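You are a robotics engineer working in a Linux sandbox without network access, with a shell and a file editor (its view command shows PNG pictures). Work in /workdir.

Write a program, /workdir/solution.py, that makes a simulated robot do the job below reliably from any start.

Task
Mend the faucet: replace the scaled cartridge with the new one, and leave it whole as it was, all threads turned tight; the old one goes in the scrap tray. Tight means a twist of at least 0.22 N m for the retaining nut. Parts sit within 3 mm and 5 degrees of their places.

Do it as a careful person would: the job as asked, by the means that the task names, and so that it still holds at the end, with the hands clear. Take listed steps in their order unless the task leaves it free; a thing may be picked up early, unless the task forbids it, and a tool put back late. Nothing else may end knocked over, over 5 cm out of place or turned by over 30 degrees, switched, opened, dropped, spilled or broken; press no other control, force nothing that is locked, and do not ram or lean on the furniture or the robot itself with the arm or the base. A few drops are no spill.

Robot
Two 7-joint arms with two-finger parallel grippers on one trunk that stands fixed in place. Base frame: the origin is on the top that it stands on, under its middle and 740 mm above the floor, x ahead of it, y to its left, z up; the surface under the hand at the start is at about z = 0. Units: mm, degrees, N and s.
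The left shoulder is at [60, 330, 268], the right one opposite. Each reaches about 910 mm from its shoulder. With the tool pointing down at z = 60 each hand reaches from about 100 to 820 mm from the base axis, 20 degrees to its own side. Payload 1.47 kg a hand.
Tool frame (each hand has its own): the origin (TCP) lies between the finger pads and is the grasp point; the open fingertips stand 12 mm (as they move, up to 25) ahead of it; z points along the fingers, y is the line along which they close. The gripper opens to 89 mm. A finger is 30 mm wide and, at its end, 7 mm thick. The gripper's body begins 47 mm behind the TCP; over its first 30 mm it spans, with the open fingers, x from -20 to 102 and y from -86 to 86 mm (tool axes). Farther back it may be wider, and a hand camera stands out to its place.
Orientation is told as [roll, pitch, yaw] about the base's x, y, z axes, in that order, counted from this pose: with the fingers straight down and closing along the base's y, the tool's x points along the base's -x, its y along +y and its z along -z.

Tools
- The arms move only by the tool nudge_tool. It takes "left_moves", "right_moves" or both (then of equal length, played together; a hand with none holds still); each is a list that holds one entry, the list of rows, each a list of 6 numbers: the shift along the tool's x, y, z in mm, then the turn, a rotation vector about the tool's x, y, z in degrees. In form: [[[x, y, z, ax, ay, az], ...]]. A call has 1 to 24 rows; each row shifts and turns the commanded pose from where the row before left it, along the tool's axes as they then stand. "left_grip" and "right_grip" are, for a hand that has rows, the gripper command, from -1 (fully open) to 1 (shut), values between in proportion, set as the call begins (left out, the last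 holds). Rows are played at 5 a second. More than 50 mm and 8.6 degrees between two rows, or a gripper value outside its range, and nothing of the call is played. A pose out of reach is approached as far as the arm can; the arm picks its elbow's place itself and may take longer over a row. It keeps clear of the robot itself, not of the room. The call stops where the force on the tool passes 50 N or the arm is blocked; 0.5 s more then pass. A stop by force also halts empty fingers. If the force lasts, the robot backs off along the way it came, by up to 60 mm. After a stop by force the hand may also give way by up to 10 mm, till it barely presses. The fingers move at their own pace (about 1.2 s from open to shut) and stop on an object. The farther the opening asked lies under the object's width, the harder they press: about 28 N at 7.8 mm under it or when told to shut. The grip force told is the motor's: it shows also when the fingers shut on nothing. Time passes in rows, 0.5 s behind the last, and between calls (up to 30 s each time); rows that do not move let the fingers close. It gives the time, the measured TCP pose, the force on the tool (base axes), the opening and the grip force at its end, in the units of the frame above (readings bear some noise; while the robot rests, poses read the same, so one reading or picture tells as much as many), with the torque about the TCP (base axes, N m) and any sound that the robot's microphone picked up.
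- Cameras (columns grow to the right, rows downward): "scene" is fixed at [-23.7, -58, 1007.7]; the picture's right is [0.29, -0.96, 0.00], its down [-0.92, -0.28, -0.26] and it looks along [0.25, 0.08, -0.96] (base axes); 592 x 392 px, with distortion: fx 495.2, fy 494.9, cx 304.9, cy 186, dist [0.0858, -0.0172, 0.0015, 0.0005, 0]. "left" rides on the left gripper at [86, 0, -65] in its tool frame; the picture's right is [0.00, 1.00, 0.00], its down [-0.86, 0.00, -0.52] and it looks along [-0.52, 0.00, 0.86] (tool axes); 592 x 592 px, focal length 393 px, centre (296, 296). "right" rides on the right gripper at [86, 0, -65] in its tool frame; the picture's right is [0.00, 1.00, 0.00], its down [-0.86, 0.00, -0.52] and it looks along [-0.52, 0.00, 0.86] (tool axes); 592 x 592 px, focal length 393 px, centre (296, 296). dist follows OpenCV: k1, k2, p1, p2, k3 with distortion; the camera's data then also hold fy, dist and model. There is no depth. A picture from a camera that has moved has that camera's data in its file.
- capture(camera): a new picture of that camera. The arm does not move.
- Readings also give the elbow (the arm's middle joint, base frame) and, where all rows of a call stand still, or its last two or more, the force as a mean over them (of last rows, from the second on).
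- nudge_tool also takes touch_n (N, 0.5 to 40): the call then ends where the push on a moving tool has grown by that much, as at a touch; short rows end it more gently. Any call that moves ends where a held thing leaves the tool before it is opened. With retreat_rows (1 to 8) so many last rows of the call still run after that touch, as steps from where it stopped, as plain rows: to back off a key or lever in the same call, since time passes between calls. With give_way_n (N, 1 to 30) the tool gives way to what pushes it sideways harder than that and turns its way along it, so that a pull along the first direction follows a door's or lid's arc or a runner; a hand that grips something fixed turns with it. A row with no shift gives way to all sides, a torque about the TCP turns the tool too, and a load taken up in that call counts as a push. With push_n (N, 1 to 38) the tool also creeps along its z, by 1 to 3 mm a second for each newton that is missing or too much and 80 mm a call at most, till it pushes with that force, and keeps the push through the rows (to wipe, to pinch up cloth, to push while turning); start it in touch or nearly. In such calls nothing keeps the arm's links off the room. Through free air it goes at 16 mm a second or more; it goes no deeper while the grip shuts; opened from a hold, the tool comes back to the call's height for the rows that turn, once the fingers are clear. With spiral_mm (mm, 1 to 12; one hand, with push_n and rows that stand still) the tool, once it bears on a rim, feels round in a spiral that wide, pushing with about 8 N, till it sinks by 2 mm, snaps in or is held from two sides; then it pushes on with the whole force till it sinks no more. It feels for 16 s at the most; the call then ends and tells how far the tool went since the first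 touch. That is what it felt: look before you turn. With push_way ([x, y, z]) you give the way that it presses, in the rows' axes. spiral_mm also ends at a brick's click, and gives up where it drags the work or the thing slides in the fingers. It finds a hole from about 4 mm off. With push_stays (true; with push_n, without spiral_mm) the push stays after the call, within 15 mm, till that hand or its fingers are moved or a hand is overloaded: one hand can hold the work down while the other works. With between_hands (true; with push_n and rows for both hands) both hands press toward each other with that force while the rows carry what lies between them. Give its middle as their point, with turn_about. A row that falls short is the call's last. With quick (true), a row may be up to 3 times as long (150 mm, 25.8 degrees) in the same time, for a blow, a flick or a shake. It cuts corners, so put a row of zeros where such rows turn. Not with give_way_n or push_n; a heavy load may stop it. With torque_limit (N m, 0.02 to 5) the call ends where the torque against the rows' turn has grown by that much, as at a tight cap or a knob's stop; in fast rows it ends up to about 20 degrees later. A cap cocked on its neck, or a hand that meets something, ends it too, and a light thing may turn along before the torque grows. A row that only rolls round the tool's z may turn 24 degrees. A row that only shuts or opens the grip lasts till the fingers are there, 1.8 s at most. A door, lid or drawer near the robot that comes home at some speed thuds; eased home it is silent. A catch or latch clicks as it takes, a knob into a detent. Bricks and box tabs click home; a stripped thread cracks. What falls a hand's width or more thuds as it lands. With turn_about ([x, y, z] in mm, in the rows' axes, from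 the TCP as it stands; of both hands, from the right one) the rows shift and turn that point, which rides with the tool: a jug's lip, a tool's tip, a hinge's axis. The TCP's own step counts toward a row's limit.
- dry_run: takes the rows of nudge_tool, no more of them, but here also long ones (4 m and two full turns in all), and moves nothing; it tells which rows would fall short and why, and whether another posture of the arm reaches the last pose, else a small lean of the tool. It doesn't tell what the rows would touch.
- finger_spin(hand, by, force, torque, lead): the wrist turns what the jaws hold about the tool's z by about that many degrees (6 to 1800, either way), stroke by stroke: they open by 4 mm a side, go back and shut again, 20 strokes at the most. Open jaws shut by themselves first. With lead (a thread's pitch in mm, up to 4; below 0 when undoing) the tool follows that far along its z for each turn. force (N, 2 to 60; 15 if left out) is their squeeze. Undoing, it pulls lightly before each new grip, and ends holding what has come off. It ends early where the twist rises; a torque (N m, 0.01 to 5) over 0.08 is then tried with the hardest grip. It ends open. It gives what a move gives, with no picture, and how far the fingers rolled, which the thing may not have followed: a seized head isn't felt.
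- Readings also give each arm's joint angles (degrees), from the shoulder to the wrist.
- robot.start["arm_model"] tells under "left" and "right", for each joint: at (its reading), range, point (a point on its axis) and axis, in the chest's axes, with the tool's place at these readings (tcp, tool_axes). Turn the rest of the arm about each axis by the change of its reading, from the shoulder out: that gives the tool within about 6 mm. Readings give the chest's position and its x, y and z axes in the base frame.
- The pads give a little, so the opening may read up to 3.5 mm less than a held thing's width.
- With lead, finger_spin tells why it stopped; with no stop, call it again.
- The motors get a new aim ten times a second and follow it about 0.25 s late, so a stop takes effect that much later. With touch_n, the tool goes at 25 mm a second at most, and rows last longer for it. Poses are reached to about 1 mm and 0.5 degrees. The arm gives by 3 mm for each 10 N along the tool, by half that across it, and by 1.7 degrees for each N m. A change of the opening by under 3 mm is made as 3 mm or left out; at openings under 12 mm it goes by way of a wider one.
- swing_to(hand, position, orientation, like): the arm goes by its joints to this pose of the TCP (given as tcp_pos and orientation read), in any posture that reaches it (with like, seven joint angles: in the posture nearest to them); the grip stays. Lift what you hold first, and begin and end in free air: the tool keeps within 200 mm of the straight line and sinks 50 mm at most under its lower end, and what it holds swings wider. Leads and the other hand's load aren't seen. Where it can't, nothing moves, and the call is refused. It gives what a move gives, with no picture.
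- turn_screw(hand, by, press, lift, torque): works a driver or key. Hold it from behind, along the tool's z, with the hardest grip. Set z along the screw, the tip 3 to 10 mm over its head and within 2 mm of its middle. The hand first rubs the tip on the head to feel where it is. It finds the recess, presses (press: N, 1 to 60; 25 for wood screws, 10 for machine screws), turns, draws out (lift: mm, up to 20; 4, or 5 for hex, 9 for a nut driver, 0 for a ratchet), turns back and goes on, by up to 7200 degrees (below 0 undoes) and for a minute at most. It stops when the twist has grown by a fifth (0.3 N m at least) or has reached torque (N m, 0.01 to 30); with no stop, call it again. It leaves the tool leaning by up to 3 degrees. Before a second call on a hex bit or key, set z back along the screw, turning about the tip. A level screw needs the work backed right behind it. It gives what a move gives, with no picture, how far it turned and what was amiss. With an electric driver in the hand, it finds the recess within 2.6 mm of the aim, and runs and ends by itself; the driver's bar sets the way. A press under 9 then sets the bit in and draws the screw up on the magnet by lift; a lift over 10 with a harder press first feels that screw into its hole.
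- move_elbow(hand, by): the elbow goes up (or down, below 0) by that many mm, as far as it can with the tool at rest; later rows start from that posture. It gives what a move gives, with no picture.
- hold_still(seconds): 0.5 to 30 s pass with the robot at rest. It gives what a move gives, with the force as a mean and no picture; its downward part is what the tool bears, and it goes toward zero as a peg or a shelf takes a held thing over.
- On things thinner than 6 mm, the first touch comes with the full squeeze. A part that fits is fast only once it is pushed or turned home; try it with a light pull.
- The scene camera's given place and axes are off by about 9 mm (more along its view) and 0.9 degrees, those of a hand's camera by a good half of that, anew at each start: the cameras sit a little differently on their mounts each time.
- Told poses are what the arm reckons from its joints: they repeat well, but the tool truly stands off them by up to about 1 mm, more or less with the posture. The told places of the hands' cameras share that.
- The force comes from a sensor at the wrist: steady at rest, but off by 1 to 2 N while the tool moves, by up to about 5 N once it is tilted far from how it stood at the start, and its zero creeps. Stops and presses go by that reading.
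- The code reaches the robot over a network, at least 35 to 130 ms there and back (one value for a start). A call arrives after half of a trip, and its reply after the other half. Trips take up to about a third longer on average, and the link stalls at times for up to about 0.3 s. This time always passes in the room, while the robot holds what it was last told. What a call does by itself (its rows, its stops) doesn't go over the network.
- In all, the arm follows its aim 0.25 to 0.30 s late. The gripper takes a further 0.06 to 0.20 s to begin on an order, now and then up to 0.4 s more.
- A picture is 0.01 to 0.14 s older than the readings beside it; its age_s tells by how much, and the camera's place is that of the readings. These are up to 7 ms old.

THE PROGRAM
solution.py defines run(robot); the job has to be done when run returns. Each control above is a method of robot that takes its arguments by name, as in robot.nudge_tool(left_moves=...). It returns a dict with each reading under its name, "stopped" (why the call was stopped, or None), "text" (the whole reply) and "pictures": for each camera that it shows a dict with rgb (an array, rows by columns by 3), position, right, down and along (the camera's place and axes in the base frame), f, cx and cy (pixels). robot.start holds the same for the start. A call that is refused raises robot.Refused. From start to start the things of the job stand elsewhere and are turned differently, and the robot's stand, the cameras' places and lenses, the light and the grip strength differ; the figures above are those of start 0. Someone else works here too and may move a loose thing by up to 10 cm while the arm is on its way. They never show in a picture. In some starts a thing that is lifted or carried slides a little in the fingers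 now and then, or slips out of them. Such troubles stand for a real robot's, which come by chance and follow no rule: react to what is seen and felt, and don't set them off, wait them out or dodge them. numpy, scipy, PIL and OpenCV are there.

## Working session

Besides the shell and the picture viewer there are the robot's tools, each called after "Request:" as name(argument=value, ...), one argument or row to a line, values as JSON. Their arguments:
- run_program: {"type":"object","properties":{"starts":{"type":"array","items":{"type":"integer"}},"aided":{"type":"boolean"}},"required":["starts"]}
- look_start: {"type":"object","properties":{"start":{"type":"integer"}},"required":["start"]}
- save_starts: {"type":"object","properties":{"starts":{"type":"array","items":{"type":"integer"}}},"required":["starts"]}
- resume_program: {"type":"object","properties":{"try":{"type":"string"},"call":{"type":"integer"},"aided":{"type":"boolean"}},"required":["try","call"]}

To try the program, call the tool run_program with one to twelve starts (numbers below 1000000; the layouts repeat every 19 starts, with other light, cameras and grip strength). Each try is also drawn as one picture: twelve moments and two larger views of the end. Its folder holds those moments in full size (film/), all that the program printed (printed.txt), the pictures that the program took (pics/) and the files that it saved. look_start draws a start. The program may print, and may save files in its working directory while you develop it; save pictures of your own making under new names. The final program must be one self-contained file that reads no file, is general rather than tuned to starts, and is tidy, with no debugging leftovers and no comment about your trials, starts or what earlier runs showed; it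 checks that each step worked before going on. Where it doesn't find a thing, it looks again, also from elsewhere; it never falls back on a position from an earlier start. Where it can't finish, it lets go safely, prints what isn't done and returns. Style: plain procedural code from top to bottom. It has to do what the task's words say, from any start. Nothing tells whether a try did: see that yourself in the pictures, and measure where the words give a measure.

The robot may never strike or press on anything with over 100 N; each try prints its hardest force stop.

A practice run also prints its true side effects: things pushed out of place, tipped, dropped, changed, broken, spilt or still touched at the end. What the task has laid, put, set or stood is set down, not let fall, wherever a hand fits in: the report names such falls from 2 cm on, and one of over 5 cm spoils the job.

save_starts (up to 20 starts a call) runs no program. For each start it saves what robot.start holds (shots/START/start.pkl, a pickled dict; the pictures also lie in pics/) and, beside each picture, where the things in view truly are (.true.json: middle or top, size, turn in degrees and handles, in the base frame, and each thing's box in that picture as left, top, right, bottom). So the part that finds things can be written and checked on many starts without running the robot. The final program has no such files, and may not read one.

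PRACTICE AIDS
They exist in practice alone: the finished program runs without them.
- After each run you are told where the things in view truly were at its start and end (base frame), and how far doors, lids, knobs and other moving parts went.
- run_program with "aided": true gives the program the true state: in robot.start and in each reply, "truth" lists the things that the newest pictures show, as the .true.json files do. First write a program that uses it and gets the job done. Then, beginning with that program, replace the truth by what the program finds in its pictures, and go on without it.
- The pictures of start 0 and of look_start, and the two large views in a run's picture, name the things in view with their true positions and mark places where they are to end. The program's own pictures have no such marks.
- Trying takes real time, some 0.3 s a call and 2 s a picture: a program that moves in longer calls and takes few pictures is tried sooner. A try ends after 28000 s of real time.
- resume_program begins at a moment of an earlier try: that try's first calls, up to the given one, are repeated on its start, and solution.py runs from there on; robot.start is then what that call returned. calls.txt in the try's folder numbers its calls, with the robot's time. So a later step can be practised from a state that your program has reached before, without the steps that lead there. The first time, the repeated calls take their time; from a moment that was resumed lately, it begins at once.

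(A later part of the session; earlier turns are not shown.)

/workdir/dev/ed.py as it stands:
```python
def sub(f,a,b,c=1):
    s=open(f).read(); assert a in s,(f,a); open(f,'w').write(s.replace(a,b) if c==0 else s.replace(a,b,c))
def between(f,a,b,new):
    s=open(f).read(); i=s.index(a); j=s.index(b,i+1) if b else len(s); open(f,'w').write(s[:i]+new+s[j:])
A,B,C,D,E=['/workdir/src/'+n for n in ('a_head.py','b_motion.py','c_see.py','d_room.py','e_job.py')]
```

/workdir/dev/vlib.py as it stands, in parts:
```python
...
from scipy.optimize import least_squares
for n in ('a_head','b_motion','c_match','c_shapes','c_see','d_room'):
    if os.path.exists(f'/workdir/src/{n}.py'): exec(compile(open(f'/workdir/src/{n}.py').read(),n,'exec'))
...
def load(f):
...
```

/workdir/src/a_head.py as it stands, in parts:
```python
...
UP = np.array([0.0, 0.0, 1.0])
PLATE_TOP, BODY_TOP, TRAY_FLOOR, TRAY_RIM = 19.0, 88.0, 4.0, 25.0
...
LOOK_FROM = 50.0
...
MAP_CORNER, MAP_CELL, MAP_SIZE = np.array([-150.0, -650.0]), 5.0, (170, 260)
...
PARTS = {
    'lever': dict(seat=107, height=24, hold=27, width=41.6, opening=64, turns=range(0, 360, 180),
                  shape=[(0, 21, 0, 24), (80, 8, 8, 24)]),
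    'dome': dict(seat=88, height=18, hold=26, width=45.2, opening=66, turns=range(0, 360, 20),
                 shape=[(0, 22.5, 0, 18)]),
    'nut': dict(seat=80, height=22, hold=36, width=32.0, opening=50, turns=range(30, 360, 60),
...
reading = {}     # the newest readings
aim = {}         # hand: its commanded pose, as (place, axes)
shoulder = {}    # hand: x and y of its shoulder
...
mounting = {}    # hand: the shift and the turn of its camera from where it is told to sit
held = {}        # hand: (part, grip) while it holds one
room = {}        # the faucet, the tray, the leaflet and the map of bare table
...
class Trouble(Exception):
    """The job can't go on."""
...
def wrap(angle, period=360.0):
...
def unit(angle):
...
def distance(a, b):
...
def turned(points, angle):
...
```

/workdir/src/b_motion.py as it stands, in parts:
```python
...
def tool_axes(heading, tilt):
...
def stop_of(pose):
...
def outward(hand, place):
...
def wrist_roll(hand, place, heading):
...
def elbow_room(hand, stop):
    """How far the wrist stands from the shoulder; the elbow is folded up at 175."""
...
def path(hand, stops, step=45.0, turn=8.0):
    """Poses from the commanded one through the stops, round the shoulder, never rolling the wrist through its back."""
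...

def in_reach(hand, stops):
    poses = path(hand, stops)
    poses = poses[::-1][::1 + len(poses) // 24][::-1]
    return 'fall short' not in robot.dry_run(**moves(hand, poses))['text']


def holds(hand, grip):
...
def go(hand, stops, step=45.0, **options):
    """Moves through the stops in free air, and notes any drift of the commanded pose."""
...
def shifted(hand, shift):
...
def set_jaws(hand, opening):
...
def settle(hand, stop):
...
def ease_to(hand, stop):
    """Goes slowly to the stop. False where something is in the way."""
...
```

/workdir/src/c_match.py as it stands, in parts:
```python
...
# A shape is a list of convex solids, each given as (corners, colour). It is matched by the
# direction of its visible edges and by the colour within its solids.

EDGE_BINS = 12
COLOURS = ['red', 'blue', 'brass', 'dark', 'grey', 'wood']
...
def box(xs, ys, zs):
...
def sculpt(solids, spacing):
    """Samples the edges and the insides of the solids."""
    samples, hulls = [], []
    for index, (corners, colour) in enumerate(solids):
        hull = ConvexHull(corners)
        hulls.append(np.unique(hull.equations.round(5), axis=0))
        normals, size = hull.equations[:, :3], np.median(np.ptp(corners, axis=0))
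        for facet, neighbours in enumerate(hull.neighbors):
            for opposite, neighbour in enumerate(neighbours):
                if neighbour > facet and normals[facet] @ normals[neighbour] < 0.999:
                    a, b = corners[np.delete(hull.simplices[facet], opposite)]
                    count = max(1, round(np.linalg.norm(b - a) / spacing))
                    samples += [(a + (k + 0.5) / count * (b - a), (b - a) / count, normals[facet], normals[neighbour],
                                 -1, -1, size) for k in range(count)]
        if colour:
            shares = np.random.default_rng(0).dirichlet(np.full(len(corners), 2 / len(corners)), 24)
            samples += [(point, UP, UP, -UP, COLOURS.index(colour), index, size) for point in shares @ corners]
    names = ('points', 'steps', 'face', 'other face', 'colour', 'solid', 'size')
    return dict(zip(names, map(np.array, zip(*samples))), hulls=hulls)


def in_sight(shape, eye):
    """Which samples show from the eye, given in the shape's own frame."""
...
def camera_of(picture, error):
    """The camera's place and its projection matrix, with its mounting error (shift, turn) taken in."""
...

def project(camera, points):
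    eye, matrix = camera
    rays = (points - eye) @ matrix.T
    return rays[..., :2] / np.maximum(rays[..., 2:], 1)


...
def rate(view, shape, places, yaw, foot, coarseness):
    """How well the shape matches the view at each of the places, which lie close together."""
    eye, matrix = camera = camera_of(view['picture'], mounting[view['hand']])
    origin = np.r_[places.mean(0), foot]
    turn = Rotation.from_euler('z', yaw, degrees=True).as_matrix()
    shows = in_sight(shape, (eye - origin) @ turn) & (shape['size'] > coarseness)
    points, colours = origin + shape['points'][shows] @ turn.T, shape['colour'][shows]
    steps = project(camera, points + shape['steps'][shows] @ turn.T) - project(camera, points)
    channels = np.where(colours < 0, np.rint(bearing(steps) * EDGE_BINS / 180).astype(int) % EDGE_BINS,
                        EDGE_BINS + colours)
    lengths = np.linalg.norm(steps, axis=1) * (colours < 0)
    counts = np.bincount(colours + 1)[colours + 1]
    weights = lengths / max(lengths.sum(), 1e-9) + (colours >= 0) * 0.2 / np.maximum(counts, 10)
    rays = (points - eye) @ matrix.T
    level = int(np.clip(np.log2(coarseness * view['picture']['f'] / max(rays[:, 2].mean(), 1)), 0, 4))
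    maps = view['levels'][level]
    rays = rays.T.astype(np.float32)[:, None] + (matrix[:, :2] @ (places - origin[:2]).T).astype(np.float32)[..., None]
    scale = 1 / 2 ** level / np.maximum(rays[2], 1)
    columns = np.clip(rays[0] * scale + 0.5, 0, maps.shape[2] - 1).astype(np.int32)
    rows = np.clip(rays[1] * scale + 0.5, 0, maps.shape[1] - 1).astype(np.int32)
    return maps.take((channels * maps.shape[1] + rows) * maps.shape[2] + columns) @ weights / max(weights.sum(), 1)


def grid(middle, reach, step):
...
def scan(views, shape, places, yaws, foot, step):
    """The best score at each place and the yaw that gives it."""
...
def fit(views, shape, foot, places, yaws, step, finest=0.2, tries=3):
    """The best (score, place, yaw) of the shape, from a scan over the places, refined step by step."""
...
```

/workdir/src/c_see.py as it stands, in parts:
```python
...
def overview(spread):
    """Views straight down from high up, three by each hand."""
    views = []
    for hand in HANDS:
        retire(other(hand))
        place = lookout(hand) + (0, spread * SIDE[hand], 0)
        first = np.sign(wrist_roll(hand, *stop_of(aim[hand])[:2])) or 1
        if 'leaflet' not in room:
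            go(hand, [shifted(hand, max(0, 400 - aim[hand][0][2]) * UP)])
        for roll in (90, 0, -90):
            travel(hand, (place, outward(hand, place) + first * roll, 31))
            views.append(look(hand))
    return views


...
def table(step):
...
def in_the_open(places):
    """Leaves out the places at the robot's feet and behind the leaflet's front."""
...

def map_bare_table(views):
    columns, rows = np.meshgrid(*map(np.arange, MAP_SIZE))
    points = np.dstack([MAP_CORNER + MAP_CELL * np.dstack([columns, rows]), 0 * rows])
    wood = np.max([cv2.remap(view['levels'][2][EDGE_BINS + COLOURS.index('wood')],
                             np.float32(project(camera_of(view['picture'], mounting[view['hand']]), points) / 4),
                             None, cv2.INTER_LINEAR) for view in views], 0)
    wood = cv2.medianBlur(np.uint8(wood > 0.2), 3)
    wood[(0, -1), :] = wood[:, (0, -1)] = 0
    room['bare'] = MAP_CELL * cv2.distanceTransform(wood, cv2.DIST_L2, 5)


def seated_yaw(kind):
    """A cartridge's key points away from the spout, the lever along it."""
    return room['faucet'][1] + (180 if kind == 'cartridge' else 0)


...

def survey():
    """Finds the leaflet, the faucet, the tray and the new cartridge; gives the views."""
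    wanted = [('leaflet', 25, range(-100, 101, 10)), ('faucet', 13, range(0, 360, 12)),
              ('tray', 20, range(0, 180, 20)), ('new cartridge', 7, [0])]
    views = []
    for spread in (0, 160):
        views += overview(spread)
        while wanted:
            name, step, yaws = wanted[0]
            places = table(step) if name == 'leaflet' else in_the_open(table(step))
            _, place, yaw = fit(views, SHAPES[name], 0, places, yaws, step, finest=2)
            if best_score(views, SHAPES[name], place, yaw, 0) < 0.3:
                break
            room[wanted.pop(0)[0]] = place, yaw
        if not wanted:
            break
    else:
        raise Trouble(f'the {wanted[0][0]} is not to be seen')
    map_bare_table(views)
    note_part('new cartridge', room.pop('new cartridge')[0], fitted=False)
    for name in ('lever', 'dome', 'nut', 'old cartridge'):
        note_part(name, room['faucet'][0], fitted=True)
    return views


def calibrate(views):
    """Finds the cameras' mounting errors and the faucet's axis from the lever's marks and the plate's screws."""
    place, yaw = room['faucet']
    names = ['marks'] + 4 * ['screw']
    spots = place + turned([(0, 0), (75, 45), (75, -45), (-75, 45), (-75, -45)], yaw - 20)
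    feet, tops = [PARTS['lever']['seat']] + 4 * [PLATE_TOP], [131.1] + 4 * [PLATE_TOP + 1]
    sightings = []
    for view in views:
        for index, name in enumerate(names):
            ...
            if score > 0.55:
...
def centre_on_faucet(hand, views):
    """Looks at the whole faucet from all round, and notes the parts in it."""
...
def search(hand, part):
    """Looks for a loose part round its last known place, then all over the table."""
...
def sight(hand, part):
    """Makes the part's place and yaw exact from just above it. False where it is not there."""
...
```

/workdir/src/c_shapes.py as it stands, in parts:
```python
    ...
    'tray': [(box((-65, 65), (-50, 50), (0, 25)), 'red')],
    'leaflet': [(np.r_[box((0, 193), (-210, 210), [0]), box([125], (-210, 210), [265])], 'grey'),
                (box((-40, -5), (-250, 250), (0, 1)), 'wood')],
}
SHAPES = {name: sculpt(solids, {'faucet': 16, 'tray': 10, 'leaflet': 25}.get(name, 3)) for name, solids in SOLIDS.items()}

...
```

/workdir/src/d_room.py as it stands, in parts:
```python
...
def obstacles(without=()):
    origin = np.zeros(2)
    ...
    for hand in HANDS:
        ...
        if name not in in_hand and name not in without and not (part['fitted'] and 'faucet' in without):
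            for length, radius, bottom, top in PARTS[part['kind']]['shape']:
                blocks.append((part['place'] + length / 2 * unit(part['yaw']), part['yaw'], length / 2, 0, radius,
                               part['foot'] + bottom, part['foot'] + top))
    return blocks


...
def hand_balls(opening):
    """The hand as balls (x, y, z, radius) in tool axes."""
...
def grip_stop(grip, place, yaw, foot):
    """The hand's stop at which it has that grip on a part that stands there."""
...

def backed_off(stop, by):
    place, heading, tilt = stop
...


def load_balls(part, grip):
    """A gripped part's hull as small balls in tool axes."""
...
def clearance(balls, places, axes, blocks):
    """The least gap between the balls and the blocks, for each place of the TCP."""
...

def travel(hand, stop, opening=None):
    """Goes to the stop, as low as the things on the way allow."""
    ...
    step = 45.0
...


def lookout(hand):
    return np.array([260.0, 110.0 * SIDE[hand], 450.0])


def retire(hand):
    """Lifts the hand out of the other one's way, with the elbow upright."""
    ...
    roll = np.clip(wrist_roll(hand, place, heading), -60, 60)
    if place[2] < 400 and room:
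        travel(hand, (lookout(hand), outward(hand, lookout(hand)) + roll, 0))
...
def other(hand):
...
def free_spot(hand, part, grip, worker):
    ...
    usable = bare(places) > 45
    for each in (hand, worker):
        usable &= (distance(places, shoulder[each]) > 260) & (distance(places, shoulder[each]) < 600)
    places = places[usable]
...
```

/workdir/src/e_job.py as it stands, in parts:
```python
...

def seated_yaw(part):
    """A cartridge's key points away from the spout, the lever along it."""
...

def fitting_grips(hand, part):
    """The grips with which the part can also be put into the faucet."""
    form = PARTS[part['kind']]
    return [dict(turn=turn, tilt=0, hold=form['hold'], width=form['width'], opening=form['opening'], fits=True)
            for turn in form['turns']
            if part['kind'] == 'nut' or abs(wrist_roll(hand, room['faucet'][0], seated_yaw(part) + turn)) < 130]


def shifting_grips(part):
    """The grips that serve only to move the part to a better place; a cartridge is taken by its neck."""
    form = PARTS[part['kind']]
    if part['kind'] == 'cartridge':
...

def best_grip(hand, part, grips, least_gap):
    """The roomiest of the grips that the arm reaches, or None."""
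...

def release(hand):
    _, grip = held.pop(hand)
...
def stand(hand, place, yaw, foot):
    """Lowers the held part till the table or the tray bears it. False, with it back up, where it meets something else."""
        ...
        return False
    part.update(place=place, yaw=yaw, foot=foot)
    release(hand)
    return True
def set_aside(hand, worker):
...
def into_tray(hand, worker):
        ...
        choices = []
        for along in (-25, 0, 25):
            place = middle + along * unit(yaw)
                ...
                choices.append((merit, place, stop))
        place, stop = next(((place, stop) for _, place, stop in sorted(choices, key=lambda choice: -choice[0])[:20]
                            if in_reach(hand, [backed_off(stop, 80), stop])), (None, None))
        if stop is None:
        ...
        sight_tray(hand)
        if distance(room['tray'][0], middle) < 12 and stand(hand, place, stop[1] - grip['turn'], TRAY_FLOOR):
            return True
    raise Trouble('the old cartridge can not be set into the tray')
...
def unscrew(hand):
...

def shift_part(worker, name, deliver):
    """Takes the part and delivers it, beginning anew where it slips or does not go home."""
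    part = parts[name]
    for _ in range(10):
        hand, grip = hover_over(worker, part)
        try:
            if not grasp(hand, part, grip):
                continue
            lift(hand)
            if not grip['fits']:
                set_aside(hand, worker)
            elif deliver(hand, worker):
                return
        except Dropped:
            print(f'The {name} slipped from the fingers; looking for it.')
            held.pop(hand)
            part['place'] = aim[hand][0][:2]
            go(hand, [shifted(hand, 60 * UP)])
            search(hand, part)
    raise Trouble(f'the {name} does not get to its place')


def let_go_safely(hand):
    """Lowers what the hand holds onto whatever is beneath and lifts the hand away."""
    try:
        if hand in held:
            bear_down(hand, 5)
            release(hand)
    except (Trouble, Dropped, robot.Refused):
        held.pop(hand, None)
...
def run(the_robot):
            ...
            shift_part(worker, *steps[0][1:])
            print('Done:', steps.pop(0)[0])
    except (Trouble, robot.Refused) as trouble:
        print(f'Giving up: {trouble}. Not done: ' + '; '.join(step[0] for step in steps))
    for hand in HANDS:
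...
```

```bash
cd /workdir; python3 - <<'E'
import sys; sys.path.insert(0,'dev')
from ed import *
M='src/c_match.py'; SH='src/c_shapes.py'
sub(B,"def in_reach(hand, stops):","def can_follow(hand, stops):")
sub(C,"        if 'leaflet' not in room:\n","        if not parts:\n")
sub(D,"    place, yaw = room['faucet']\n    if 'faucet' not in without:","    if not parts:\n        return blocks\n    place, yaw = room['faucet']\n    if 'faucet' not in without:")
sub(D,"""            for length, radius, bottom, top in PARTS[part['kind']]['shape']:
                blocks.append((part['place'] + length / 2 * unit(part['yaw']), part['yaw'], length / 2, 0, radius,
                               part['foot'] + bottom, part['foot'] + top))
""","""            form = PARTS[part['kind']]
            if part['tip']:
                reach = 88 if part['kind'] == 'lever' else form['height'] / 2 + 12
                blocks.append((part['place'], 0, 0, 0, reach, 0, part['foot'] + 40))
                continue
            for length, radius, bottom, top in form['shape']:
                blocks.append((part['place'] + length / 2 * unit(part['yaw']), part['yaw'], length / 2, 0, radius,
                               part['foot'] + bottom, part['foot'] + top))
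""")
between(D,"def travel(","def lookout",'''def routes(hand, stop):
    """Ways to the stop: straight on, or with the hand's turn made on the way, first, last or high up."""
    start = stop_of(aim[hand])
    middle = np.r_[lookout(hand)[:2], max(start[0][2], stop[0][2])]
    return [[stop]] + [[(via, outward(hand, via) + wrist_roll(hand, *end[:2]), end[2]) for end in (start, stop)] + [stop]
                       for via in (middle, start[0], stop[0], lookout(hand))]


def in_reach(hand, stops):
    return any(can_follow(hand, route + stops[1:]) for route in routes(hand, stops[0])[::4])


def raised(hand, route, balls, step):
    """The route lifted over the things on the way, and by how much it is tighter than at its ends."""
    blocks = obstacles()
    line = [aim[hand]] + path(hand, route, step=step - 5, turn=7.5)
    lifts = np.arange(0, 320, 8.0)
    need, widest = [], []
    for place, axes in line:
        gaps = clearance(balls, place + lifts[:, None] * UP, axes, blocks)
        tight = np.flatnonzero(gaps < min(14, gaps[-1] - 1))
        need.append(place[2] + lifts[tight[-1] + 1] if len(tight) else 0)
        widest.append(gaps[-1])
    need = np.max([need, need[1:] + [0], [0] + need[:-1]], axis=0)
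    heights = np.minimum(np.maximum.accumulate(need), np.maximum.accumulate(need[::-1])[::-1])
    stops = [stop_of((np.r_[place[:2], max(place[2], height)], axes)) for (place, axes), height in zip(line, heights)]
    return stops + route[-1:], min(14, widest[0], widest[-1]) - min(widest)


def travel(hand, stop, opening=None):
    """Goes to the stop, as low as the things on the way allow."""
    balls = hand_balls(max(reading[hand + '_grip_width'], opening or 0))
    step = 45.0
    if hand in held:
        balls, step = np.r_[balls, load_balls(*held[hand])], 25.0
    ways = []
    for route in routes(hand, stop):
        stops, lack = raised(hand, route, balls, step)
        ways.append((max(lack, 3) + 10 * (not can_follow(hand, stops)), stops))
        if ways[-1][0] == 3:
            break
    go(hand, min(ways, key=lambda way: way[0])[1], step, opening=opening)


''')
sub(D,"if place[2] < 400 and room:","if place[2] < 400 and parts:")
sub(D,'''def backed_off(''','''def pick_stop(grip, part):
    """The stop at which the hand has that grip on the part as it stands or lies."""
    if not part['tip']:
        return grip_stop(grip, part['place'], part['yaw'], part['foot'])
    form = PARTS[part['kind']]
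    heading, tilt = part['yaw'] + 180, grip['tilt'] + 90
    point = part['place'] + (grip['hold'] - 16 - form['height'] / 2) * unit(part['yaw'])
    return np.r_[point, part['foot'] + 22] - 16 * tool_axes(heading, tilt)[:, 2], heading, tilt


def backed_off(''')
sub(D,"""    for each in (hand, worker):
        usable &=""","""    for each in (hand, worker):
        usable &=""")
between(E,"def seated_yaw(","def fitting_grips","")
sub(E,"seated_yaw(part)","seated_yaw(part['kind'])",0)
between(E,"def best_grip(","def release(",'''def way_out(stop):
    """The stops by which a gripped part leaves the table; a leaning hand first draws it out sideways."""
    place, heading, tilt = stop
    aside = np.r_[-45 * np.sign(tilt) * unit(heading), 0] if abs(tilt) < 45 else np.zeros(3)
    return [(place + shift, heading, tilt) for shift in (5 * UP, 5 * UP + aside, 20 * UP + aside)]


def best_grip(hand, part, grips, least_gap):
    """The roomiest of the grips that the arm reaches, or None."""
    blocks = obstacles(without=['faucet' if part['fitted'] else part['name']])
    choices = []
    for grip in grips:
        stop = pick_stop(grip, part)
        way = [backed_off(stop, by)[0] for by in (0, 25, LOOK_FROM)]
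        gap = clearance(hand_balls(grip['opening']), way, tool_axes(*stop[1:]), blocks).min()
        roll = abs(wrist_roll(hand, stop[0], stop[1]))
        swing = abs(wrap(stop[1] - stop_of(aim[hand])[1]))
        folded = max(0, 220 - elbow_room(hand, way_out(stop)[-1]))
        if gap > least_gap and roll < 130:
            choices.append((min(gap, 20) - 0.04 * roll - 0.03 * swing - 0.1 * abs(grip['tilt']) - 0.3 * folded, grip, stop))
    for _, grip, stop in sorted(choices, key=lambda choice: -choice[0])[:25]:
        if in_reach(hand, [backed_off(stop, 130), stop] + way_out(stop)):
            return grip
    return None


def choose_grip(worker, part):
    """The hand that takes the part, and its grip."""
    retire(other(worker))
    grip = best_grip(worker, part, fitting_grips(worker, part), 7)
    if grip:
        return worker, grip
    for least_gap in (7, 0):
        for hand in (worker, other(worker)):
            retire(other(hand))
            grip = best_grip(hand, part, shifting_grips(part), least_gap)
            if grip:
                return hand, grip
    raise Trouble(f'no hand can get at the {part["name"]}')


def hover_over(worker, part):
    """Brings a hand before the part and sees it from there; gives that hand and its grip."""
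    for _ in range(8):
        if part['lost']:
            search(worker, part)
        hand, grip = choose_grip(worker, part)
        expected = pick_stop(grip, part)
        travel(hand, backed_off(expected, LOOK_FROM), grip['opening'])
        part['lost'] = not sight(hand, part)
        found = pick_stop(grip, part)
        if not part['lost'] and np.linalg.norm(found[0] - expected[0]) < 8 and abs(wrap(found[1] - expected[1])) < 12:
            return hand, grip
    raise Trouble(f'the {part["name"]} can not be pinned down')


def grasp(hand, part, grip):
    """Shuts the fingers on the part below them. False, with the hand back up, where that fails."""
    stop = pick_stop(grip, part)
    settle(hand, backed_off(stop, LOOK_FROM - 12))
    if ease_to(hand, stop):
        set_jaws(hand, 0)
        if holds(hand, grip):
            held[hand] = part, grip
            return True
        set_jaws(hand, grip['opening'])
    go(hand, [backed_off(stop, LOOK_FROM)])
    return False


def lift(hand):
    part, grip = held[hand]
    if part['fitted']:
        if part['kind'] == 'nut':
            unscrew(hand)
        under = [each['foot'] + PARTS[each['kind']]['height'] for each in parts.values()
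                 if each['fitted'] and each is not part]
        rise = max(under + [BODY_TOP]) + 16 - part['foot']
        go(hand, [shifted(hand, 8 * UP)], step=3)
        go(hand, [shifted(hand, (rise - 8) * UP)], step=10)
        part['fitted'] = False
    else:
        place, heading, _ = stop_of(aim[hand])
        go(hand, way_out((place, heading, pick_stop(grip, part)[2])), step=10)


''')
sub(E,"""    form = PARTS[part['kind']]
    return [dict(turn=turn, tilt=0, hold=form['hold'], width=form['width'], opening=form['opening'], fits=True)
            for turn in form['turns']
""","""    form = PARTS[part['kind']]
    return [dict(turn=turn, tilt=0, hold=form['hold'], width=form['width'], opening=form['opening'], fits=True)
            for turn in form['turns'] if not part['tip']
""")
sub(E,"""    form = PARTS[part['kind']]
    if part['kind'] == 'cartridge':
        return [dict(turn=turn, tilt=tilt, hold=63""","""    form = PARTS[part['kind']]
    if part['tip'] == 180:
        return []
    if part['tip']:
        hold, width = (67, 22.0) if part['kind'] == 'cartridge' else (35, 35.0)
        return [dict(turn=0, tilt=-35, hold=hold, width=width, opening=width + 22, fits=False)]
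    if part['kind'] == 'cartridge':
        return [dict(turn=turn, tilt=tilt, hold=63""")
sub(E,"    part.update(place=place, yaw=yaw, foot=foot)\n","    part.update(place=place, yaw=yaw, foot=foot, tip=0, lost=bool(part['tip']))\n")
between(E,"        for along in (-25, 0, 25):","        place, stop = next(","""        for offset in [(along, across) for along in (-32, 0, 32) for across in (-16, 0, 16)]:
            place = middle + turned(offset, yaw)
            for heading in range(0, 360, 20):
                stop = grip_stop(grip, place, heading - grip['turn'], TRAY_FLOOR)
                gap = clearance(hand_balls(grip['opening']), stop[0], tool_axes(*stop[1:]), blocks)
                merit = (min(gap, 25) + 0.5 * min(elbow_room(hand, stop), 230) - 0.1 * np.linalg.norm(offset)
                         - 0.04 * abs(wrist_roll(hand, place, heading)))
                choices.append((merit, place, stop))
""")
sub(E,"key=lambda choice: -choice[0])[:20]\n","key=lambda choice: -choice[0])[:60:2]\n")
sub(E,"""        if distance(room['tray'][0], middle) < 12 and stand(hand, place, stop[1] - grip['turn'], TRAY_FLOOR):
""","""        place = room['tray'][0] + turned(place - middle, wrap(room['tray'][1] - yaw, 180))
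        if distance(room['tray'][0], middle) < 15 and stand(hand, place, stop[1] - grip['turn'], TRAY_FLOOR):
""")
between(E,"def shift_part(","def let_go_safely",'''def shift_part(worker, name, deliver):
    """Takes the part and delivers it, beginning anew where it slips or does not go home."""
    part, misses = parts[name], 0
    for _ in range(12):
        hand = worker
        try:
            hand, grip = hover_over(worker, part)
            if not grasp(hand, part, grip):
                misses += 1
                part['lost'] = not part['fitted'] or misses > 1
                continue
            lift(hand)
            if not grip['fits']:
                set_aside(hand, worker)
            elif deliver(hand, worker):
                return
        except Dropped:
            print(f'The {name} slipped from the fingers.')
            held.pop(hand)
            place = aim[hand][0][:2]
            if distance(place, room['faucet'][0]) < 8:
                part.update(place=room['faucet'][0], foot=PARTS[part['kind']]['seat'], fitted=True)
            else:
                part.update(place=place, foot=0, fitted=False, lost=True)
            go(hand, [shifted(hand, 60 * UP)])
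    raise Trouble(f'the {name} does not get to its place')


''')
sub(E,"""        survey()
        worker = 'left' if room['faucet'][0][1] > -25 else 'right'
        centre_on_faucet(worker)
""","""        views = survey()
        worker = 'left' if room['faucet'][0][1] > -25 else 'right'
        centre_on_faucet(worker, views)
""")
sub(E,"            print('Done:', steps.pop(0)[0])\n","            steps.pop(0)\n        print('The faucet is mended.')\n")
E
cat > build.sh <<'E'
#!/bin/bash
# build.sh dev|final [extra]
cd /workdir
S="src/a_head.py src/b_motion.py src/d_room.py src/c_match.py src/c_shapes.py src/c_see.py src/e_job.py"
case $1 in
 dev) cat $S dev/dbg.py $2 > solution.py;;
 final) cat $S > solution.py;;
esac
python3 -c "import ast;ast.parse(open('solution.py').read())" && wc -l solution.py
E
cat > dev/dbg.py <<'E'


import pickle, sys, traceback, time
_N = [0]
def log(*a):
    with open('log.txt', 'a') as f: print(*a, file=f)
def _stack():
    return [x.name for x in traceback.extract_stack()[:-2] if x.filename == __file__ and x.name not in ('run', 'play', 'go', '<genexpr>', '<lambda>', 'shift_part', 'w', 'f')]
def _p(p): return (p['name'], p['place'].round(1).tolist(), round(float(p['yaw'])), float(p['foot']), p['tip'])
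def _wrap(name):
    g = globals()[name]
    def w(*a, **k):
        t = time.process_time(); r = g(*a, **k)
        log('   ##', name, r if isinstance(r, (bool, np.bool_)) else round(float(r), 2) if name == 'best_score' else '', [_p(x) for x in a if isinstance(x, dict) and 'fitted' in x] or '',
            {k: (v[0].round(1).tolist(), round(float(v[1]), 1)) for k, v in room.items() if k != 'bare'} if name in ('survey', 'calibrate', 'sight_tray') else '',
            {h: m.round(1).tolist() for h, m in mounting.items()} if name == 'calibrate' else '', 'cpu %.1f' % (time.process_time() - t))
        return r
    globals()[name] = w
for _n in ('survey', 'calibrate', 'find', 'find_key', 'sight', 'sight_tray', 'best_score', 'grasp'): _wrap(_n)
class _Spy:
    def __init__(s, r): s.r = r; s.start = r.start; s.Refused = r.Refused; s.n = 0
    def __getattr__(s, k):
        def f(**kw):
            st = _stack()
            try: r = getattr(s.r, k)(**kw)
            except s.r.Refused as e:
                log('REFUSED', k, e); raise
            s.n += 1
            if k == 'capture':
                _N[0] += 1; cam = kw['camera']; name = st[-2] if len(st) > 1 else 'x'
                pickle.dump(dict(pic=r['pictures'][cam], hand=cam, r={k: v for k, v in reading.items() if k not in ('pictures', 'truth')}, truth=r.get('truth'),
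                     parts={k: dict(v) for k, v in parts.items()}, room={k: v for k, v in room.items()}, mounting=dict(mounting), held={h: (p['name'], g) for h, (p, g) in held.items()}), open(f'p{_N[0]:02d}_{name}.pkl', 'wb'))
                log(s.n, '   snap', _N[0], name, [(o['name'], o['centre'][:2], o['foot_top_z'][0], o['yaw'], o['tilt']) for o in r.get('truth') or [] if 'centre' in o and o['name'] not in ('leaflet', 'scrap tray')] if name not in ('overview', 'centre_on_faucet') else '')
                return r
            if k == 'dry_run':
                if 'fall short' in r['text']: log(s.n, '   dry', '/'.join(x for x in st if x not in ('can_follow',))[-40:], r['text'][:150].replace('\n', ' '))
                return r
            h = kw.get('hand') or ('left' if 'left_moves' in kw else 'right' if 'right_moves' in kw else s.h); s.h = h
            o = {a: b for a, b in kw.items() if 'moves' not in a and a not in ('push_way', 'hand', 'seconds', 'position', 'orientation', 'like')}
            if k == 'hold_still': log(s.n, '     T', r[h + '_ft_torque'][2], r[h + '_grip_width']); return r
            log(s.n, 't%.0f' % r['time'], '/'.join(st[-3:]), h[0], r[h + '_tcp_pos'], 'o', r[h + '_orientation'], 'F', r[h + '_force'], 'Tz', r[h + '_ft_torque'][2], 'w', r[h + '_grip_width'], 'q', [int(v) for v in r[h + '_joint angles']], {a.replace(h + '_', ''): round(b, 2) for a, b in o.items()} or '')
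            for l in r['text'].split('\n'):
                if not l.startswith(('time', 'left_', 'right_', 'chest', 'left joints', 'right joints')): log('   >>', l[:200])
            return r
        return f
_run = run
def run(r):
    _run(_Spy(r))
E
sed -i "s/for n in ('a_head','b_motion','c_match','c_shapes','c_see','d_room')/for n in ('a_head','b_motion','d_room','c_match','c_shapes','c_see','e_job')/" dev/vlib.py
cat > dev/v9.py <<'E'
exec(open('/workdir/dev/vlib.py').read())
np.set_printoptions(linewidth=200,suppress=True)
shoulder.update(left=np.array([60.,330]),right=np.array([60.,-330]))
ims=[]
_bs=best_score
def best_score(*a):
    r=_bs(*a); out.append('%.2f'%r); return r
for d in sorted(glob.glob('runs/024*')+glob.glob('runs/023*')):
    ss=[load(f) for f in sorted(glob.glob(d+'/p*_survey.pkl'))]; V=[s['view'] for s in ss]
    last=pickle.load(open(glob.glob(d+'/p07*')[0],'rb')); R=last['room']; cart=last['parts']['new cartridge']
    overview=lambda spread:list(V); room.clear(); parts.clear(); out=[d[-3:]]; t0=time.time()
    try: survey()
    except Trouble as e: print(*out,e); continue
    print(*out,[(k,(room[k][0]-R[k][0]).round().tolist(),round(wrap(room[k][1]-R[k][1],180))) for k in ('leaflet','faucet','tray')],(parts['new cartridge']['place']-cart['place']).round(),'%.1fs'%(time.time()-t0))
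    ims.append(cv2.resize(np.uint8(np.clip(room['bare']*3+40*(room['bare']>0),0,255)).T[::-1,::-1],None,fx=1.5,fy=1.5))
CR.grid(ims,4,'dev/m.png')
E
./build.sh dev; python3 -m pyflakes solution.py 2>/dev/null | head; python3 dev/v9.py
```

```text
1271 solution.py
114 0.37 0.55 0.70 0.59 [('leaflet', [-2.0, -5.0], 1), ('faucet', [-0.0, 3.0], 1), ('tray', [3.0, 6.0], 0)] [6. 1.] 6.7s
115 0.41 0.54 0.73 0.54 [('leaflet', [2.0, -5.0], 1), ('faucet', [-0.0, 2.0], 1), ('tray', [5.0, 3.0], 0)] [-1. -0.] 6.5s
116 0.46 0.52 0.66 0.63 [('leaflet', [5.0, 1.0], 0), ('faucet', [0.0, -2.0], 0), ('tray', [2.0, -1.0], 0)] [ 6. -0.] 6.0s
117 0.34 0.56 0.69 0.58 [('leaflet', [-84.0, 72.0], 2), ('faucet', [0.0, 2.0], 0), ('tray', [-2.0, -2.0], 2)] [-4. -3.] 6.3s
118 0.38 0.56 0.56 0.57 [('leaflet', [-1.0, -9.0], 0), ('faucet', [-2.0, 9.0], 0), ('tray', [3.0, 5.0], 4)] [-1.  4.] 6.4s
121 0.46 0.51 0.72 0.58 [('leaflet', [1.0, 2.0], 0), ('faucet', [-2.0, 1.0], -4), ('tray', [2.0, -4.0], -1)] [-5.  1.] 6.3s
122 0.48 0.58 0.59 0.58 [('leaflet', [14.0, -14.0], 0), ('faucet', [-0.0, 6.0], 1), ('tray', [-2.0, 11.0], -1)] [0. 1.] 5.6s
124 0.43 0.57 0.67 0.58 [('leaflet', [-44.0, 29.0], 0), ('faucet', [4.0, -1.0], 0), ('tray', [-2.0, 4.0], 0)] [ 0. -5.] 5.6s
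125 0.45 0.53 0.62 0.62 [('leaflet', [0.0, 4.0], 0), ('faucet', [3.0, 2.0], -2), ('tray', [-3.0, 4.0], 0)] [ 2. -1.] 5.8s
127 0.37 0.54 0.70 0.60 [('leaflet', [-18.0, 65.0], 1), ('faucet', [-0.0, -2.0], 0), ('tray', [-2.0, 1.0], 1)] [-3.  0.] 7.0s
128 0.42 0.55 0.67 0.56 [('leaflet', [-48.0, 39.0], -1), ('faucet', [8.0, 2.0], 0), ('tray', [-1.0, 4.0], 0)] [1. 4.] 5.8s
131 0.43 0.55 0.61 0.65 [('leaflet', [-54.0, 38.0], -1), ('faucet', [3.0, -1.0], 1), ('tray', [1.0, 2.0], 1)] [-3. -3.] 5.9s
132 0.42 0.55 0.63 0.56 [('leaflet', [2.0, -8.0], 0), ('faucet', [2.0, -5.0], 1), ('tray', [2.0, -6.0], 0)] [-6. -2.] 5.9s
```

View /workdir/dev/m.png

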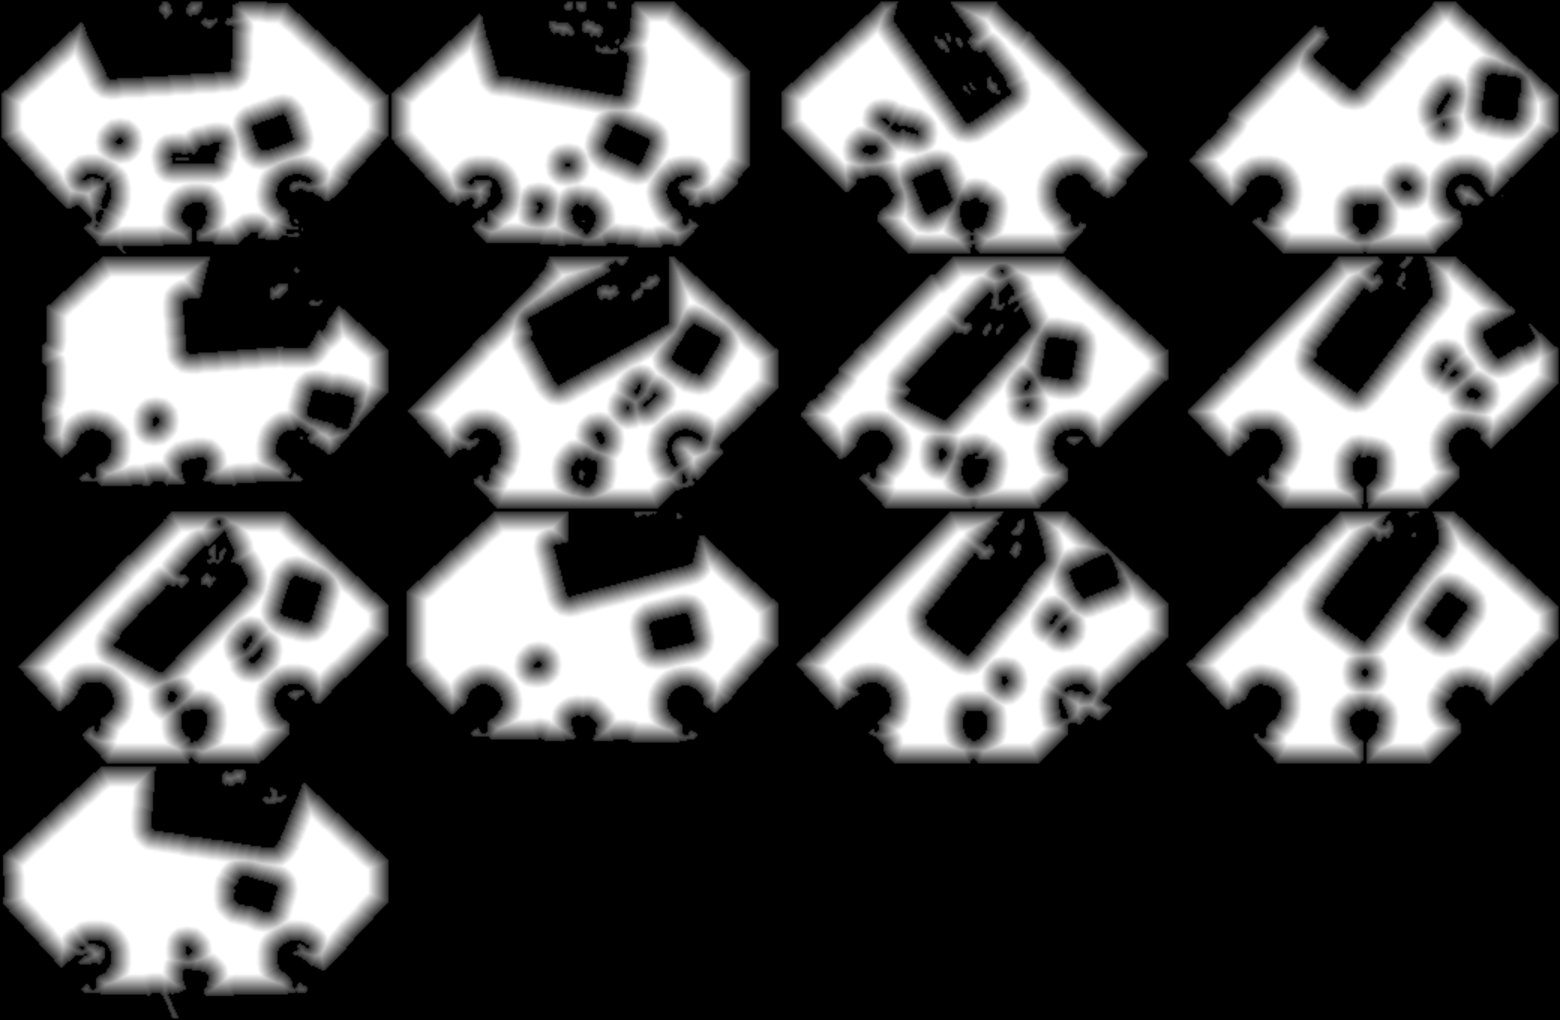

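```bash
cd /workdir; python3 - <<'E'
import sys; sys.path.insert(0,'dev')
from ed import *
M='src/c_match.py'; SH='src/c_shapes.py'
sub(SH,"(box((-40, -5), (-250, 250), (0, 1)), 'wood')],","(box((-45, -5), (-250, 250), (0, 1)), 'wood'), (box((0, 90), (215, 280), (0, 1)), 'wood'),\n                (box((0, 90), (-280, -215), (0, 1)), 'wood')],")
E
python3 dev/v9.py | cut -c1-70; wc -l src/*
```

```text
114 0.38 0.55 0.70 0.59 [('leaflet', [-3.0, -2.0], -1), ('faucet', [-0
115 0.38 0.54 0.73 0.54 [('leaflet', [-3.0, -4.0], 2), ('faucet', [-0.
116 0.42 0.52 0.66 0.63 [('leaflet', [5.0, 1.0], 0), ('faucet', [0.0, 
117 0.36 0.56 0.69 0.58 [('leaflet', [0.0, 2.0], 0), ('faucet', [0.0, 
118 0.38 0.56 0.56 0.57 [('leaflet', [-1.0, -9.0], 0), ('faucet', [-2.
121 0.43 0.51 0.72 0.58 [('leaflet', [1.0, 2.0], 0), ('faucet', [-2.0,
122 0.42 0.58 0.59 0.58 [('leaflet', [-6.0, -5.0], 0), ('faucet', [-0.
124 0.39 0.57 0.67 0.58 [('leaflet', [1.0, 4.0], 0), ('faucet', [4.0, 
125 0.43 0.53 0.62 0.62 [('leaflet', [-2.0, -4.0], -2), ('faucet', [3.
127 0.30 0.54 0.70 0.60 [('leaflet', [-87.0, 85.0], -12), ('faucet', [
128 0.37 0.55 0.67 0.56 [('leaflet', [0.0, 0.0], 2), ('faucet', [8.0, 
131 0.39 0.55 0.61 0.65 [('leaflet', [-7.0, -1.0], 1), ('faucet', [3.0
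132 0.39 0.55 0.63 0.56 [('leaflet', [-3.0, -4.0], 0), ('faucet', [2.0
   75 src/a_head.py
  137 src/b_motion.py
  160 src/c_match.py
  242 src/c_see.py
   42 src/c_shapes.py
  202 src/d_room.py
  366 src/e_job.py
 1224 total
```

```bash
cd /workdir; cat > dev/v10.py <<'E'
exec(open('/workdir/dev/vlib.py').read())
d=sys.argv[1]
ss=[load(f) for f in sorted(glob.glob(d+'/p*_survey.pkl'))]; V=[s['view'] for s in ss]
R=pickle.load(open(glob.glob(d+'/p07*')[0],'rb'))['room']; p,y=R['leaflet']; sh=SHAPES['leaflet']
ims=[];im2=[]
for v in V:
    cam=camera_of(v['picture'],np.zeros(6)); o=np.r_[p,0]; Rm=Rotation.from_euler('z',y,degrees=True).as_matrix(); m=in_sight(sh,(cam[0]-o)@Rm)
    im=v['picture']['rgb'][:,:,::-1].copy()
    for q,c in zip(project(cam,o+sh['points'][m]@Rm.T),sh['colour'][m]): cv2.circle(im,(int(q[0]),int(q[1])),2,{-1:(0,255,0),4:(255,0,0),5:(0,0,255)}[c],-1)
    ims.append(cv2.resize(im,(300,300),interpolation=cv2.INTER_AREA))
    L=v['levels'][0]; im2.append(cv2.resize(np.uint8(np.dstack([L[EDGE_BINS+4],L[EDGE_BINS+3],L[EDGE_BINS+5]])*127+127),(300,300),interpolation=cv2.INTER_AREA))
    print([round(float(rate(v,sh,p[None],y,0,c)[0]),2) for c in (25,12,6,3,1.5)])
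CR.grid(ims+im2,6,'dev/m.png')
E
python3 dev/v10.py runs/024_start127
```

```text
[0.15, 0.17, 0.17, 0.16, 0.16]
[0.21, 0.24, 0.25, 0.26, 0.27]
[0.17, 0.22, 0.23, 0.24, 0.25]
[0.25, 0.29, 0.31, 0.32, 0.33]
[0.24, 0.29, 0.3, 0.32, 0.32]
[0.16, 0.18, 0.18, 0.18, 0.18]
```

View /workdir/dev/m.png

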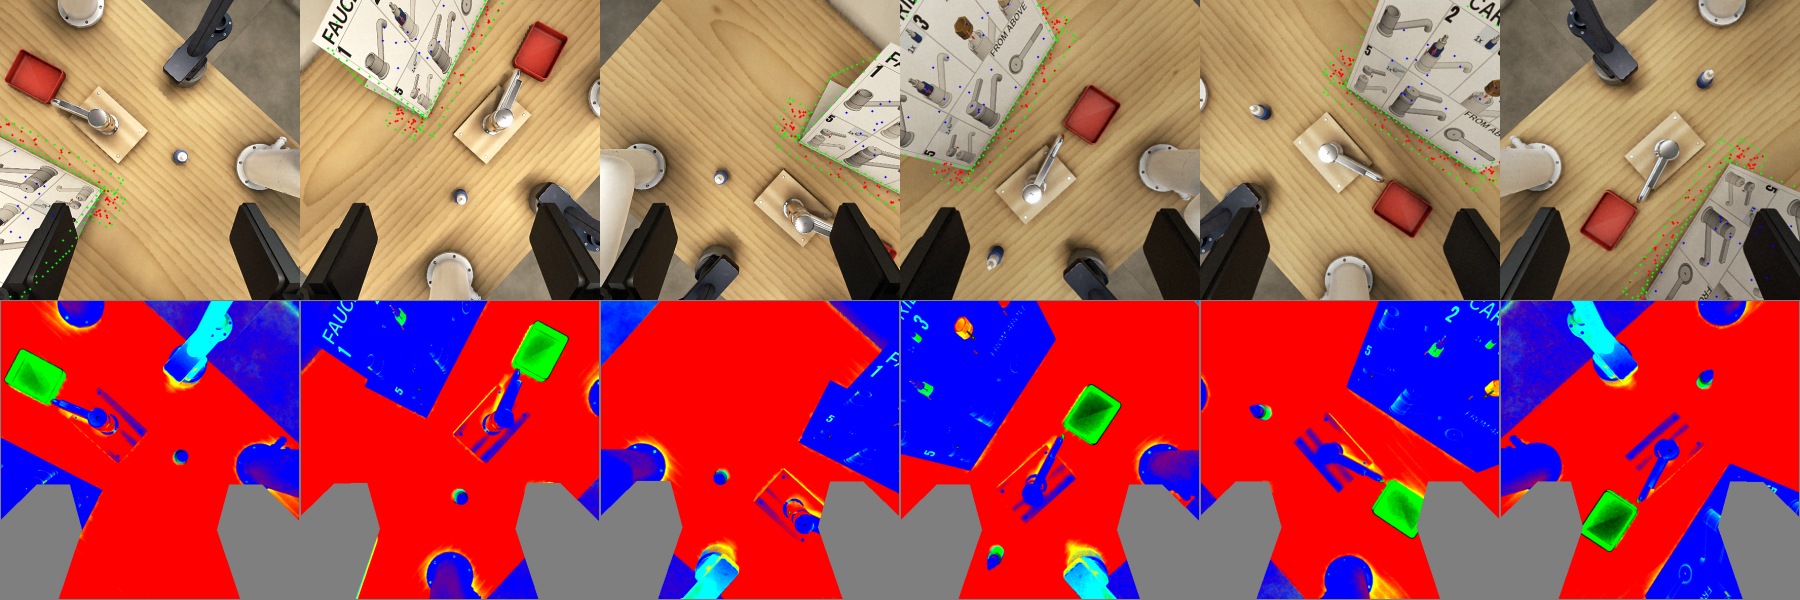

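```bash
cd /workdir; python3 - <<'E'
import sys; sys.path.insert(0,'dev')
from ed import *
M='src/c_match.py'; SH='src/c_shapes.py'
sub(M,"if neighbour > facet and normals[facet] @ normals[neighbour] < 0.999:","if colour != 'wood' and neighbour > facet and normals[facet] @ normals[neighbour] < 0.999:")
sub(M,"# direction of its visible edges and by the colour within its solids.","# direction of its visible edges and by the colour within its solids; 'wood' is a patch of table beside it.")
sub(C,"('leaflet', 25, range(-100, 101, 10))","('leaflet', 20, range(-102, 103, 6))")
E
python3 dev/v9.py | awk '{print $1,$2,$7,$8,$9,$NF}'
```

```text
114 0.36 [-5.0, -10.0], 4), 7.8s
115 0.46 [5.0, 2.0], 0), 7.5s
116 0.47 [3.0, 2.0], 0), 6.6s
117 0.44 [2.0, 2.0], 0), 8.1s
118 0.39 [-3.0, -8.0], 1), 7.5s
121 0.57 [1.0, 1.0], 0), 6.9s
122 0.45 [-3.0, 3.0], 0), 5.5s
124 0.46 [0.0, 5.0], 0), 6.2s
125 0.51 [0.0, -8.0], -1), 6.6s
127 0.30 [-47.0, 7.0], -13), 7.7s
128 0.49 [1.0, -0.0], 0), 7.4s
131 0.41 [1.0, 2.0], 2), 7.8s
132 0.45 [-4.0, -6.0], 0), 8.6s
```

```bash
cd /workdir; cat > dev/v11.py <<'E'
exec(open('/workdir/dev/vlib.py').read())
for d in ('runs/024_start127','runs/023_start114'):
    V=[load(f)['view'] for f in sorted(glob.glob(d+'/p*_survey.pkl'))]
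    R=pickle.load(open(glob.glob(d+'/p07*')[0],'rb'))['room']; p,y=R['leaflet']; sh=SHAPES['leaflet']
    sc,q,z=fit(V,sh,0,table(20),range(-102,103,6),20,finest=2)
    print(p,y,q,z,sc)
    for a,b in ((p,y),(q,z)): print([round(float(scan(V,sh,a[None],[b],0,c)[0][0]),3) for c in (20,10,5,2.5,1.25)])
    G=table(20); s,yy=scan(V,sh,G,range(-102,103,6),0,20); o=np.argsort(-s)[:6]; print(np.c_[G[o],yy[o],s[o]].round(2))
E
python3 dev/v11.py
```

```text
[ 450.78815776 -145.97603785] 15.0 [ 403.75 -138.75] 1.875 0.2282368297556345
[0.19, 0.226, 0.238, 0.245, 0.249]
[0.188, 0.206, 0.215, 0.215, 0.228]
[[ 3.8e+02 -4.0e+01  0.0e+00  2.0e-01]
 [ 4.0e+02 -1.4e+02  6.0e+00  1.9e-01]
 [ 4.0e+02 -1.2e+02  6.0e+00  1.9e-01]
 [ 4.4e+02 -1.4e+02  1.2e+01  1.9e-01]
 [ 4.0e+02 -1.0e+02  1.8e+01  1.9e-01]
 [ 4.0e+02 -6.0e+01  0.0e+00  1.9e-01]]
[434.6322499   79.94958022] 3.0 [430.  70.] 6.75 0.2789023056155246
[0.218, 0.247, 0.261, 0.268, 0.278]
[0.218, 0.245, 0.262, 0.274, 0.279]
[[4.0e+02 6.0e+01 1.8e+01 2.3e-01]
 [4.0e+02 8.0e+01 1.2e+01 2.2e-01]
 [4.2e+02 8.0e+01 6.0e+00 2.1e-01]
 [4.0e+02 4.0e+01 1.8e+01 2.1e-01]
 [4.2e+02 6.0e+01 1.2e+01 2.1e-01]
 [3.8e+02 6.0e+01 1.8e+01 2.1e-01]]
```

```bash
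cd /workdir; python3 - <<'E'
import sys; sys.path.insert(0,'dev')
from ed import *
M='src/c_match.py'; SH='src/c_shapes.py'
sub(M,"if colour != 'wood' and neighbour > facet","if neighbour > facet")
sub(M,"; 'wood' is a patch of table beside it.",".")
between(SH,"    'leaflet':","}\nSHAPES","")
sub(SH,", 'leaflet': 25}","}")
between(C,"def map_bare_table","def seated_yaw",'''def map_table(views):
    """Notes how far the bare wood reaches round each place, and the leaflet as the gap that it leaves in it."""
    columns, rows = np.meshgrid(*map(np.arange, MAP_SIZE))
    places = MAP_CORNER + MAP_CELL * np.dstack([columns, rows])
    wood = np.max([cv2.remap(view['levels'][2][EDGE_BINS + COLOURS.index('wood')],
                             np.float32(project(camera_in(view), np.dstack([places, 0 * rows])) / 4),
                             None, cv2.INTER_LINEAR) for view in views], 0)
    wood = cv2.medianBlur(np.uint8(wood > 0.2), 3)
    wood[(0, -1), :] = wood[:, (0, -1)] = 0
    room['bare'] = MAP_CELL * cv2.distanceTransform(wood, cv2.DIST_L2, 5)
    fits = []
    for back in range(-110, 111, 2):
        depth, across = turned(grid(np.zeros(2), 60 * MAP_CELL, MAP_CELL), -back).T
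        inside = (depth > 0) & (depth < 150) & (np.abs(across) < 210)
        margin = (depth > -25) & (depth < 150) & (np.abs(across) < 240) & ~inside
        pattern = (margin / margin.sum() - inside / inside.sum()).reshape(121, 121)
        scores = cv2.filter2D(np.float32(wood), -1, pattern, borderType=cv2.BORDER_CONSTANT).ravel()
        fits.append((scores.max(), places.reshape(-1, 2)[scores.argmax()], back))
    room['leaflet'] = max(fits, key=lambda result: result[0])[1:]
    room['_fits'] = fits


''')
sub(C,"""    wanted = [('leaflet', 20, range(-102, 103, 6)), ('faucet', 13, range(0, 360, 12)),
              ('tray', 20, range(0, 180, 20)), ('new cartridge', 7, [0])]""","""    wanted = [('faucet', 13, range(0, 360, 12)), ('tray', 20, range(0, 180, 20)), ('new cartridge', 7, [0])]""")
sub(C,"        views += overview(spread)\n","        views += overview(spread)\n        map_table(views)\n")
sub(C,"""            places = table(step) if name == 'leaflet' else in_the_open(table(step))
            _, place, yaw = fit(views, SHAPES[name], 0, places, yaws, step, finest=2)""","""            _, place, yaw = fit(views, SHAPES[name], 0, in_the_open(table(step)), yaws, step, finest=2)""")
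sub(C,"    map_bare_table(views)\n","")
sub(C,"""                camera = camera_of(view['picture'], mounting[view['hand']])
                sightings.append((view, index, project(camera, np.r_[spot, tops[index]])))""","""                sightings.append((view, index, project(camera_in(view), np.r_[spot, tops[index]])))""")
sub(M,"def project(","def camera_in(view):\n    return camera_of(view['picture'], mounting[view['hand']])\n\n\ndef project(")
sub(M,"camera = camera_of(view['picture'], mounting[view['hand']])\n    origin","camera = camera_in(view)\n    origin")
E
cat > dev/v11.py <<'E'
exec(open('/workdir/dev/vlib.py').read())
for d in sorted(glob.glob('runs/024*')+glob.glob('runs/023*')):
    V=[load(f)['view'] for f in sorted(glob.glob(d+'/p*_survey.pkl'))]
    R=pickle.load(open(glob.glob(d+'/p07*')[0],'rb'))['room']; p,y=R['leaflet']
    t0=time.time(); map_table(V); F=room['_fits']
    print(d[-3:],(room['leaflet'][0]-p).round(),room['leaflet'][1]-y,'%.2f'%max(f[0] for f in F),'false %.2f'%max(f[0] for f in F if abs(f[2]-y)>20 or distance(f[1],p)>80),'%.1f'%(time.time()-t0))
E
python3 dev/v11.py
```

```text
114 [10.  0.] 1.0 0.83 false 0.63 0.4
115 [4. 1.] 0.0 0.80 false 0.64 0.4
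116 [8. 2.] 0.0 0.72 false 0.56 0.4
117 [-2.  8.] -1.0 0.73 false 0.60 0.4
118 [ 4. -6.] 0.0 0.83 false 0.60 0.4
121 [ 1. -1.] -1.0 0.79 false 0.59 0.3
122 [-23.  27.] 0.0 0.76 false 0.62 0.3
124 [4. 0.] -1.0 0.81 false 0.59 0.3
125 [-20.  23.] 0.0 0.76 false 0.61 0.4
127 [9. 1.] -1.0 0.78 false 0.59 0.4
128 [6. 1.] 0.0 0.81 false 0.59 0.4
131 [12. -1.] 1.0 0.80 false 0.59 0.4
132 [ 3. -5.] -1.0 0.81 false 0.62 0.4
```

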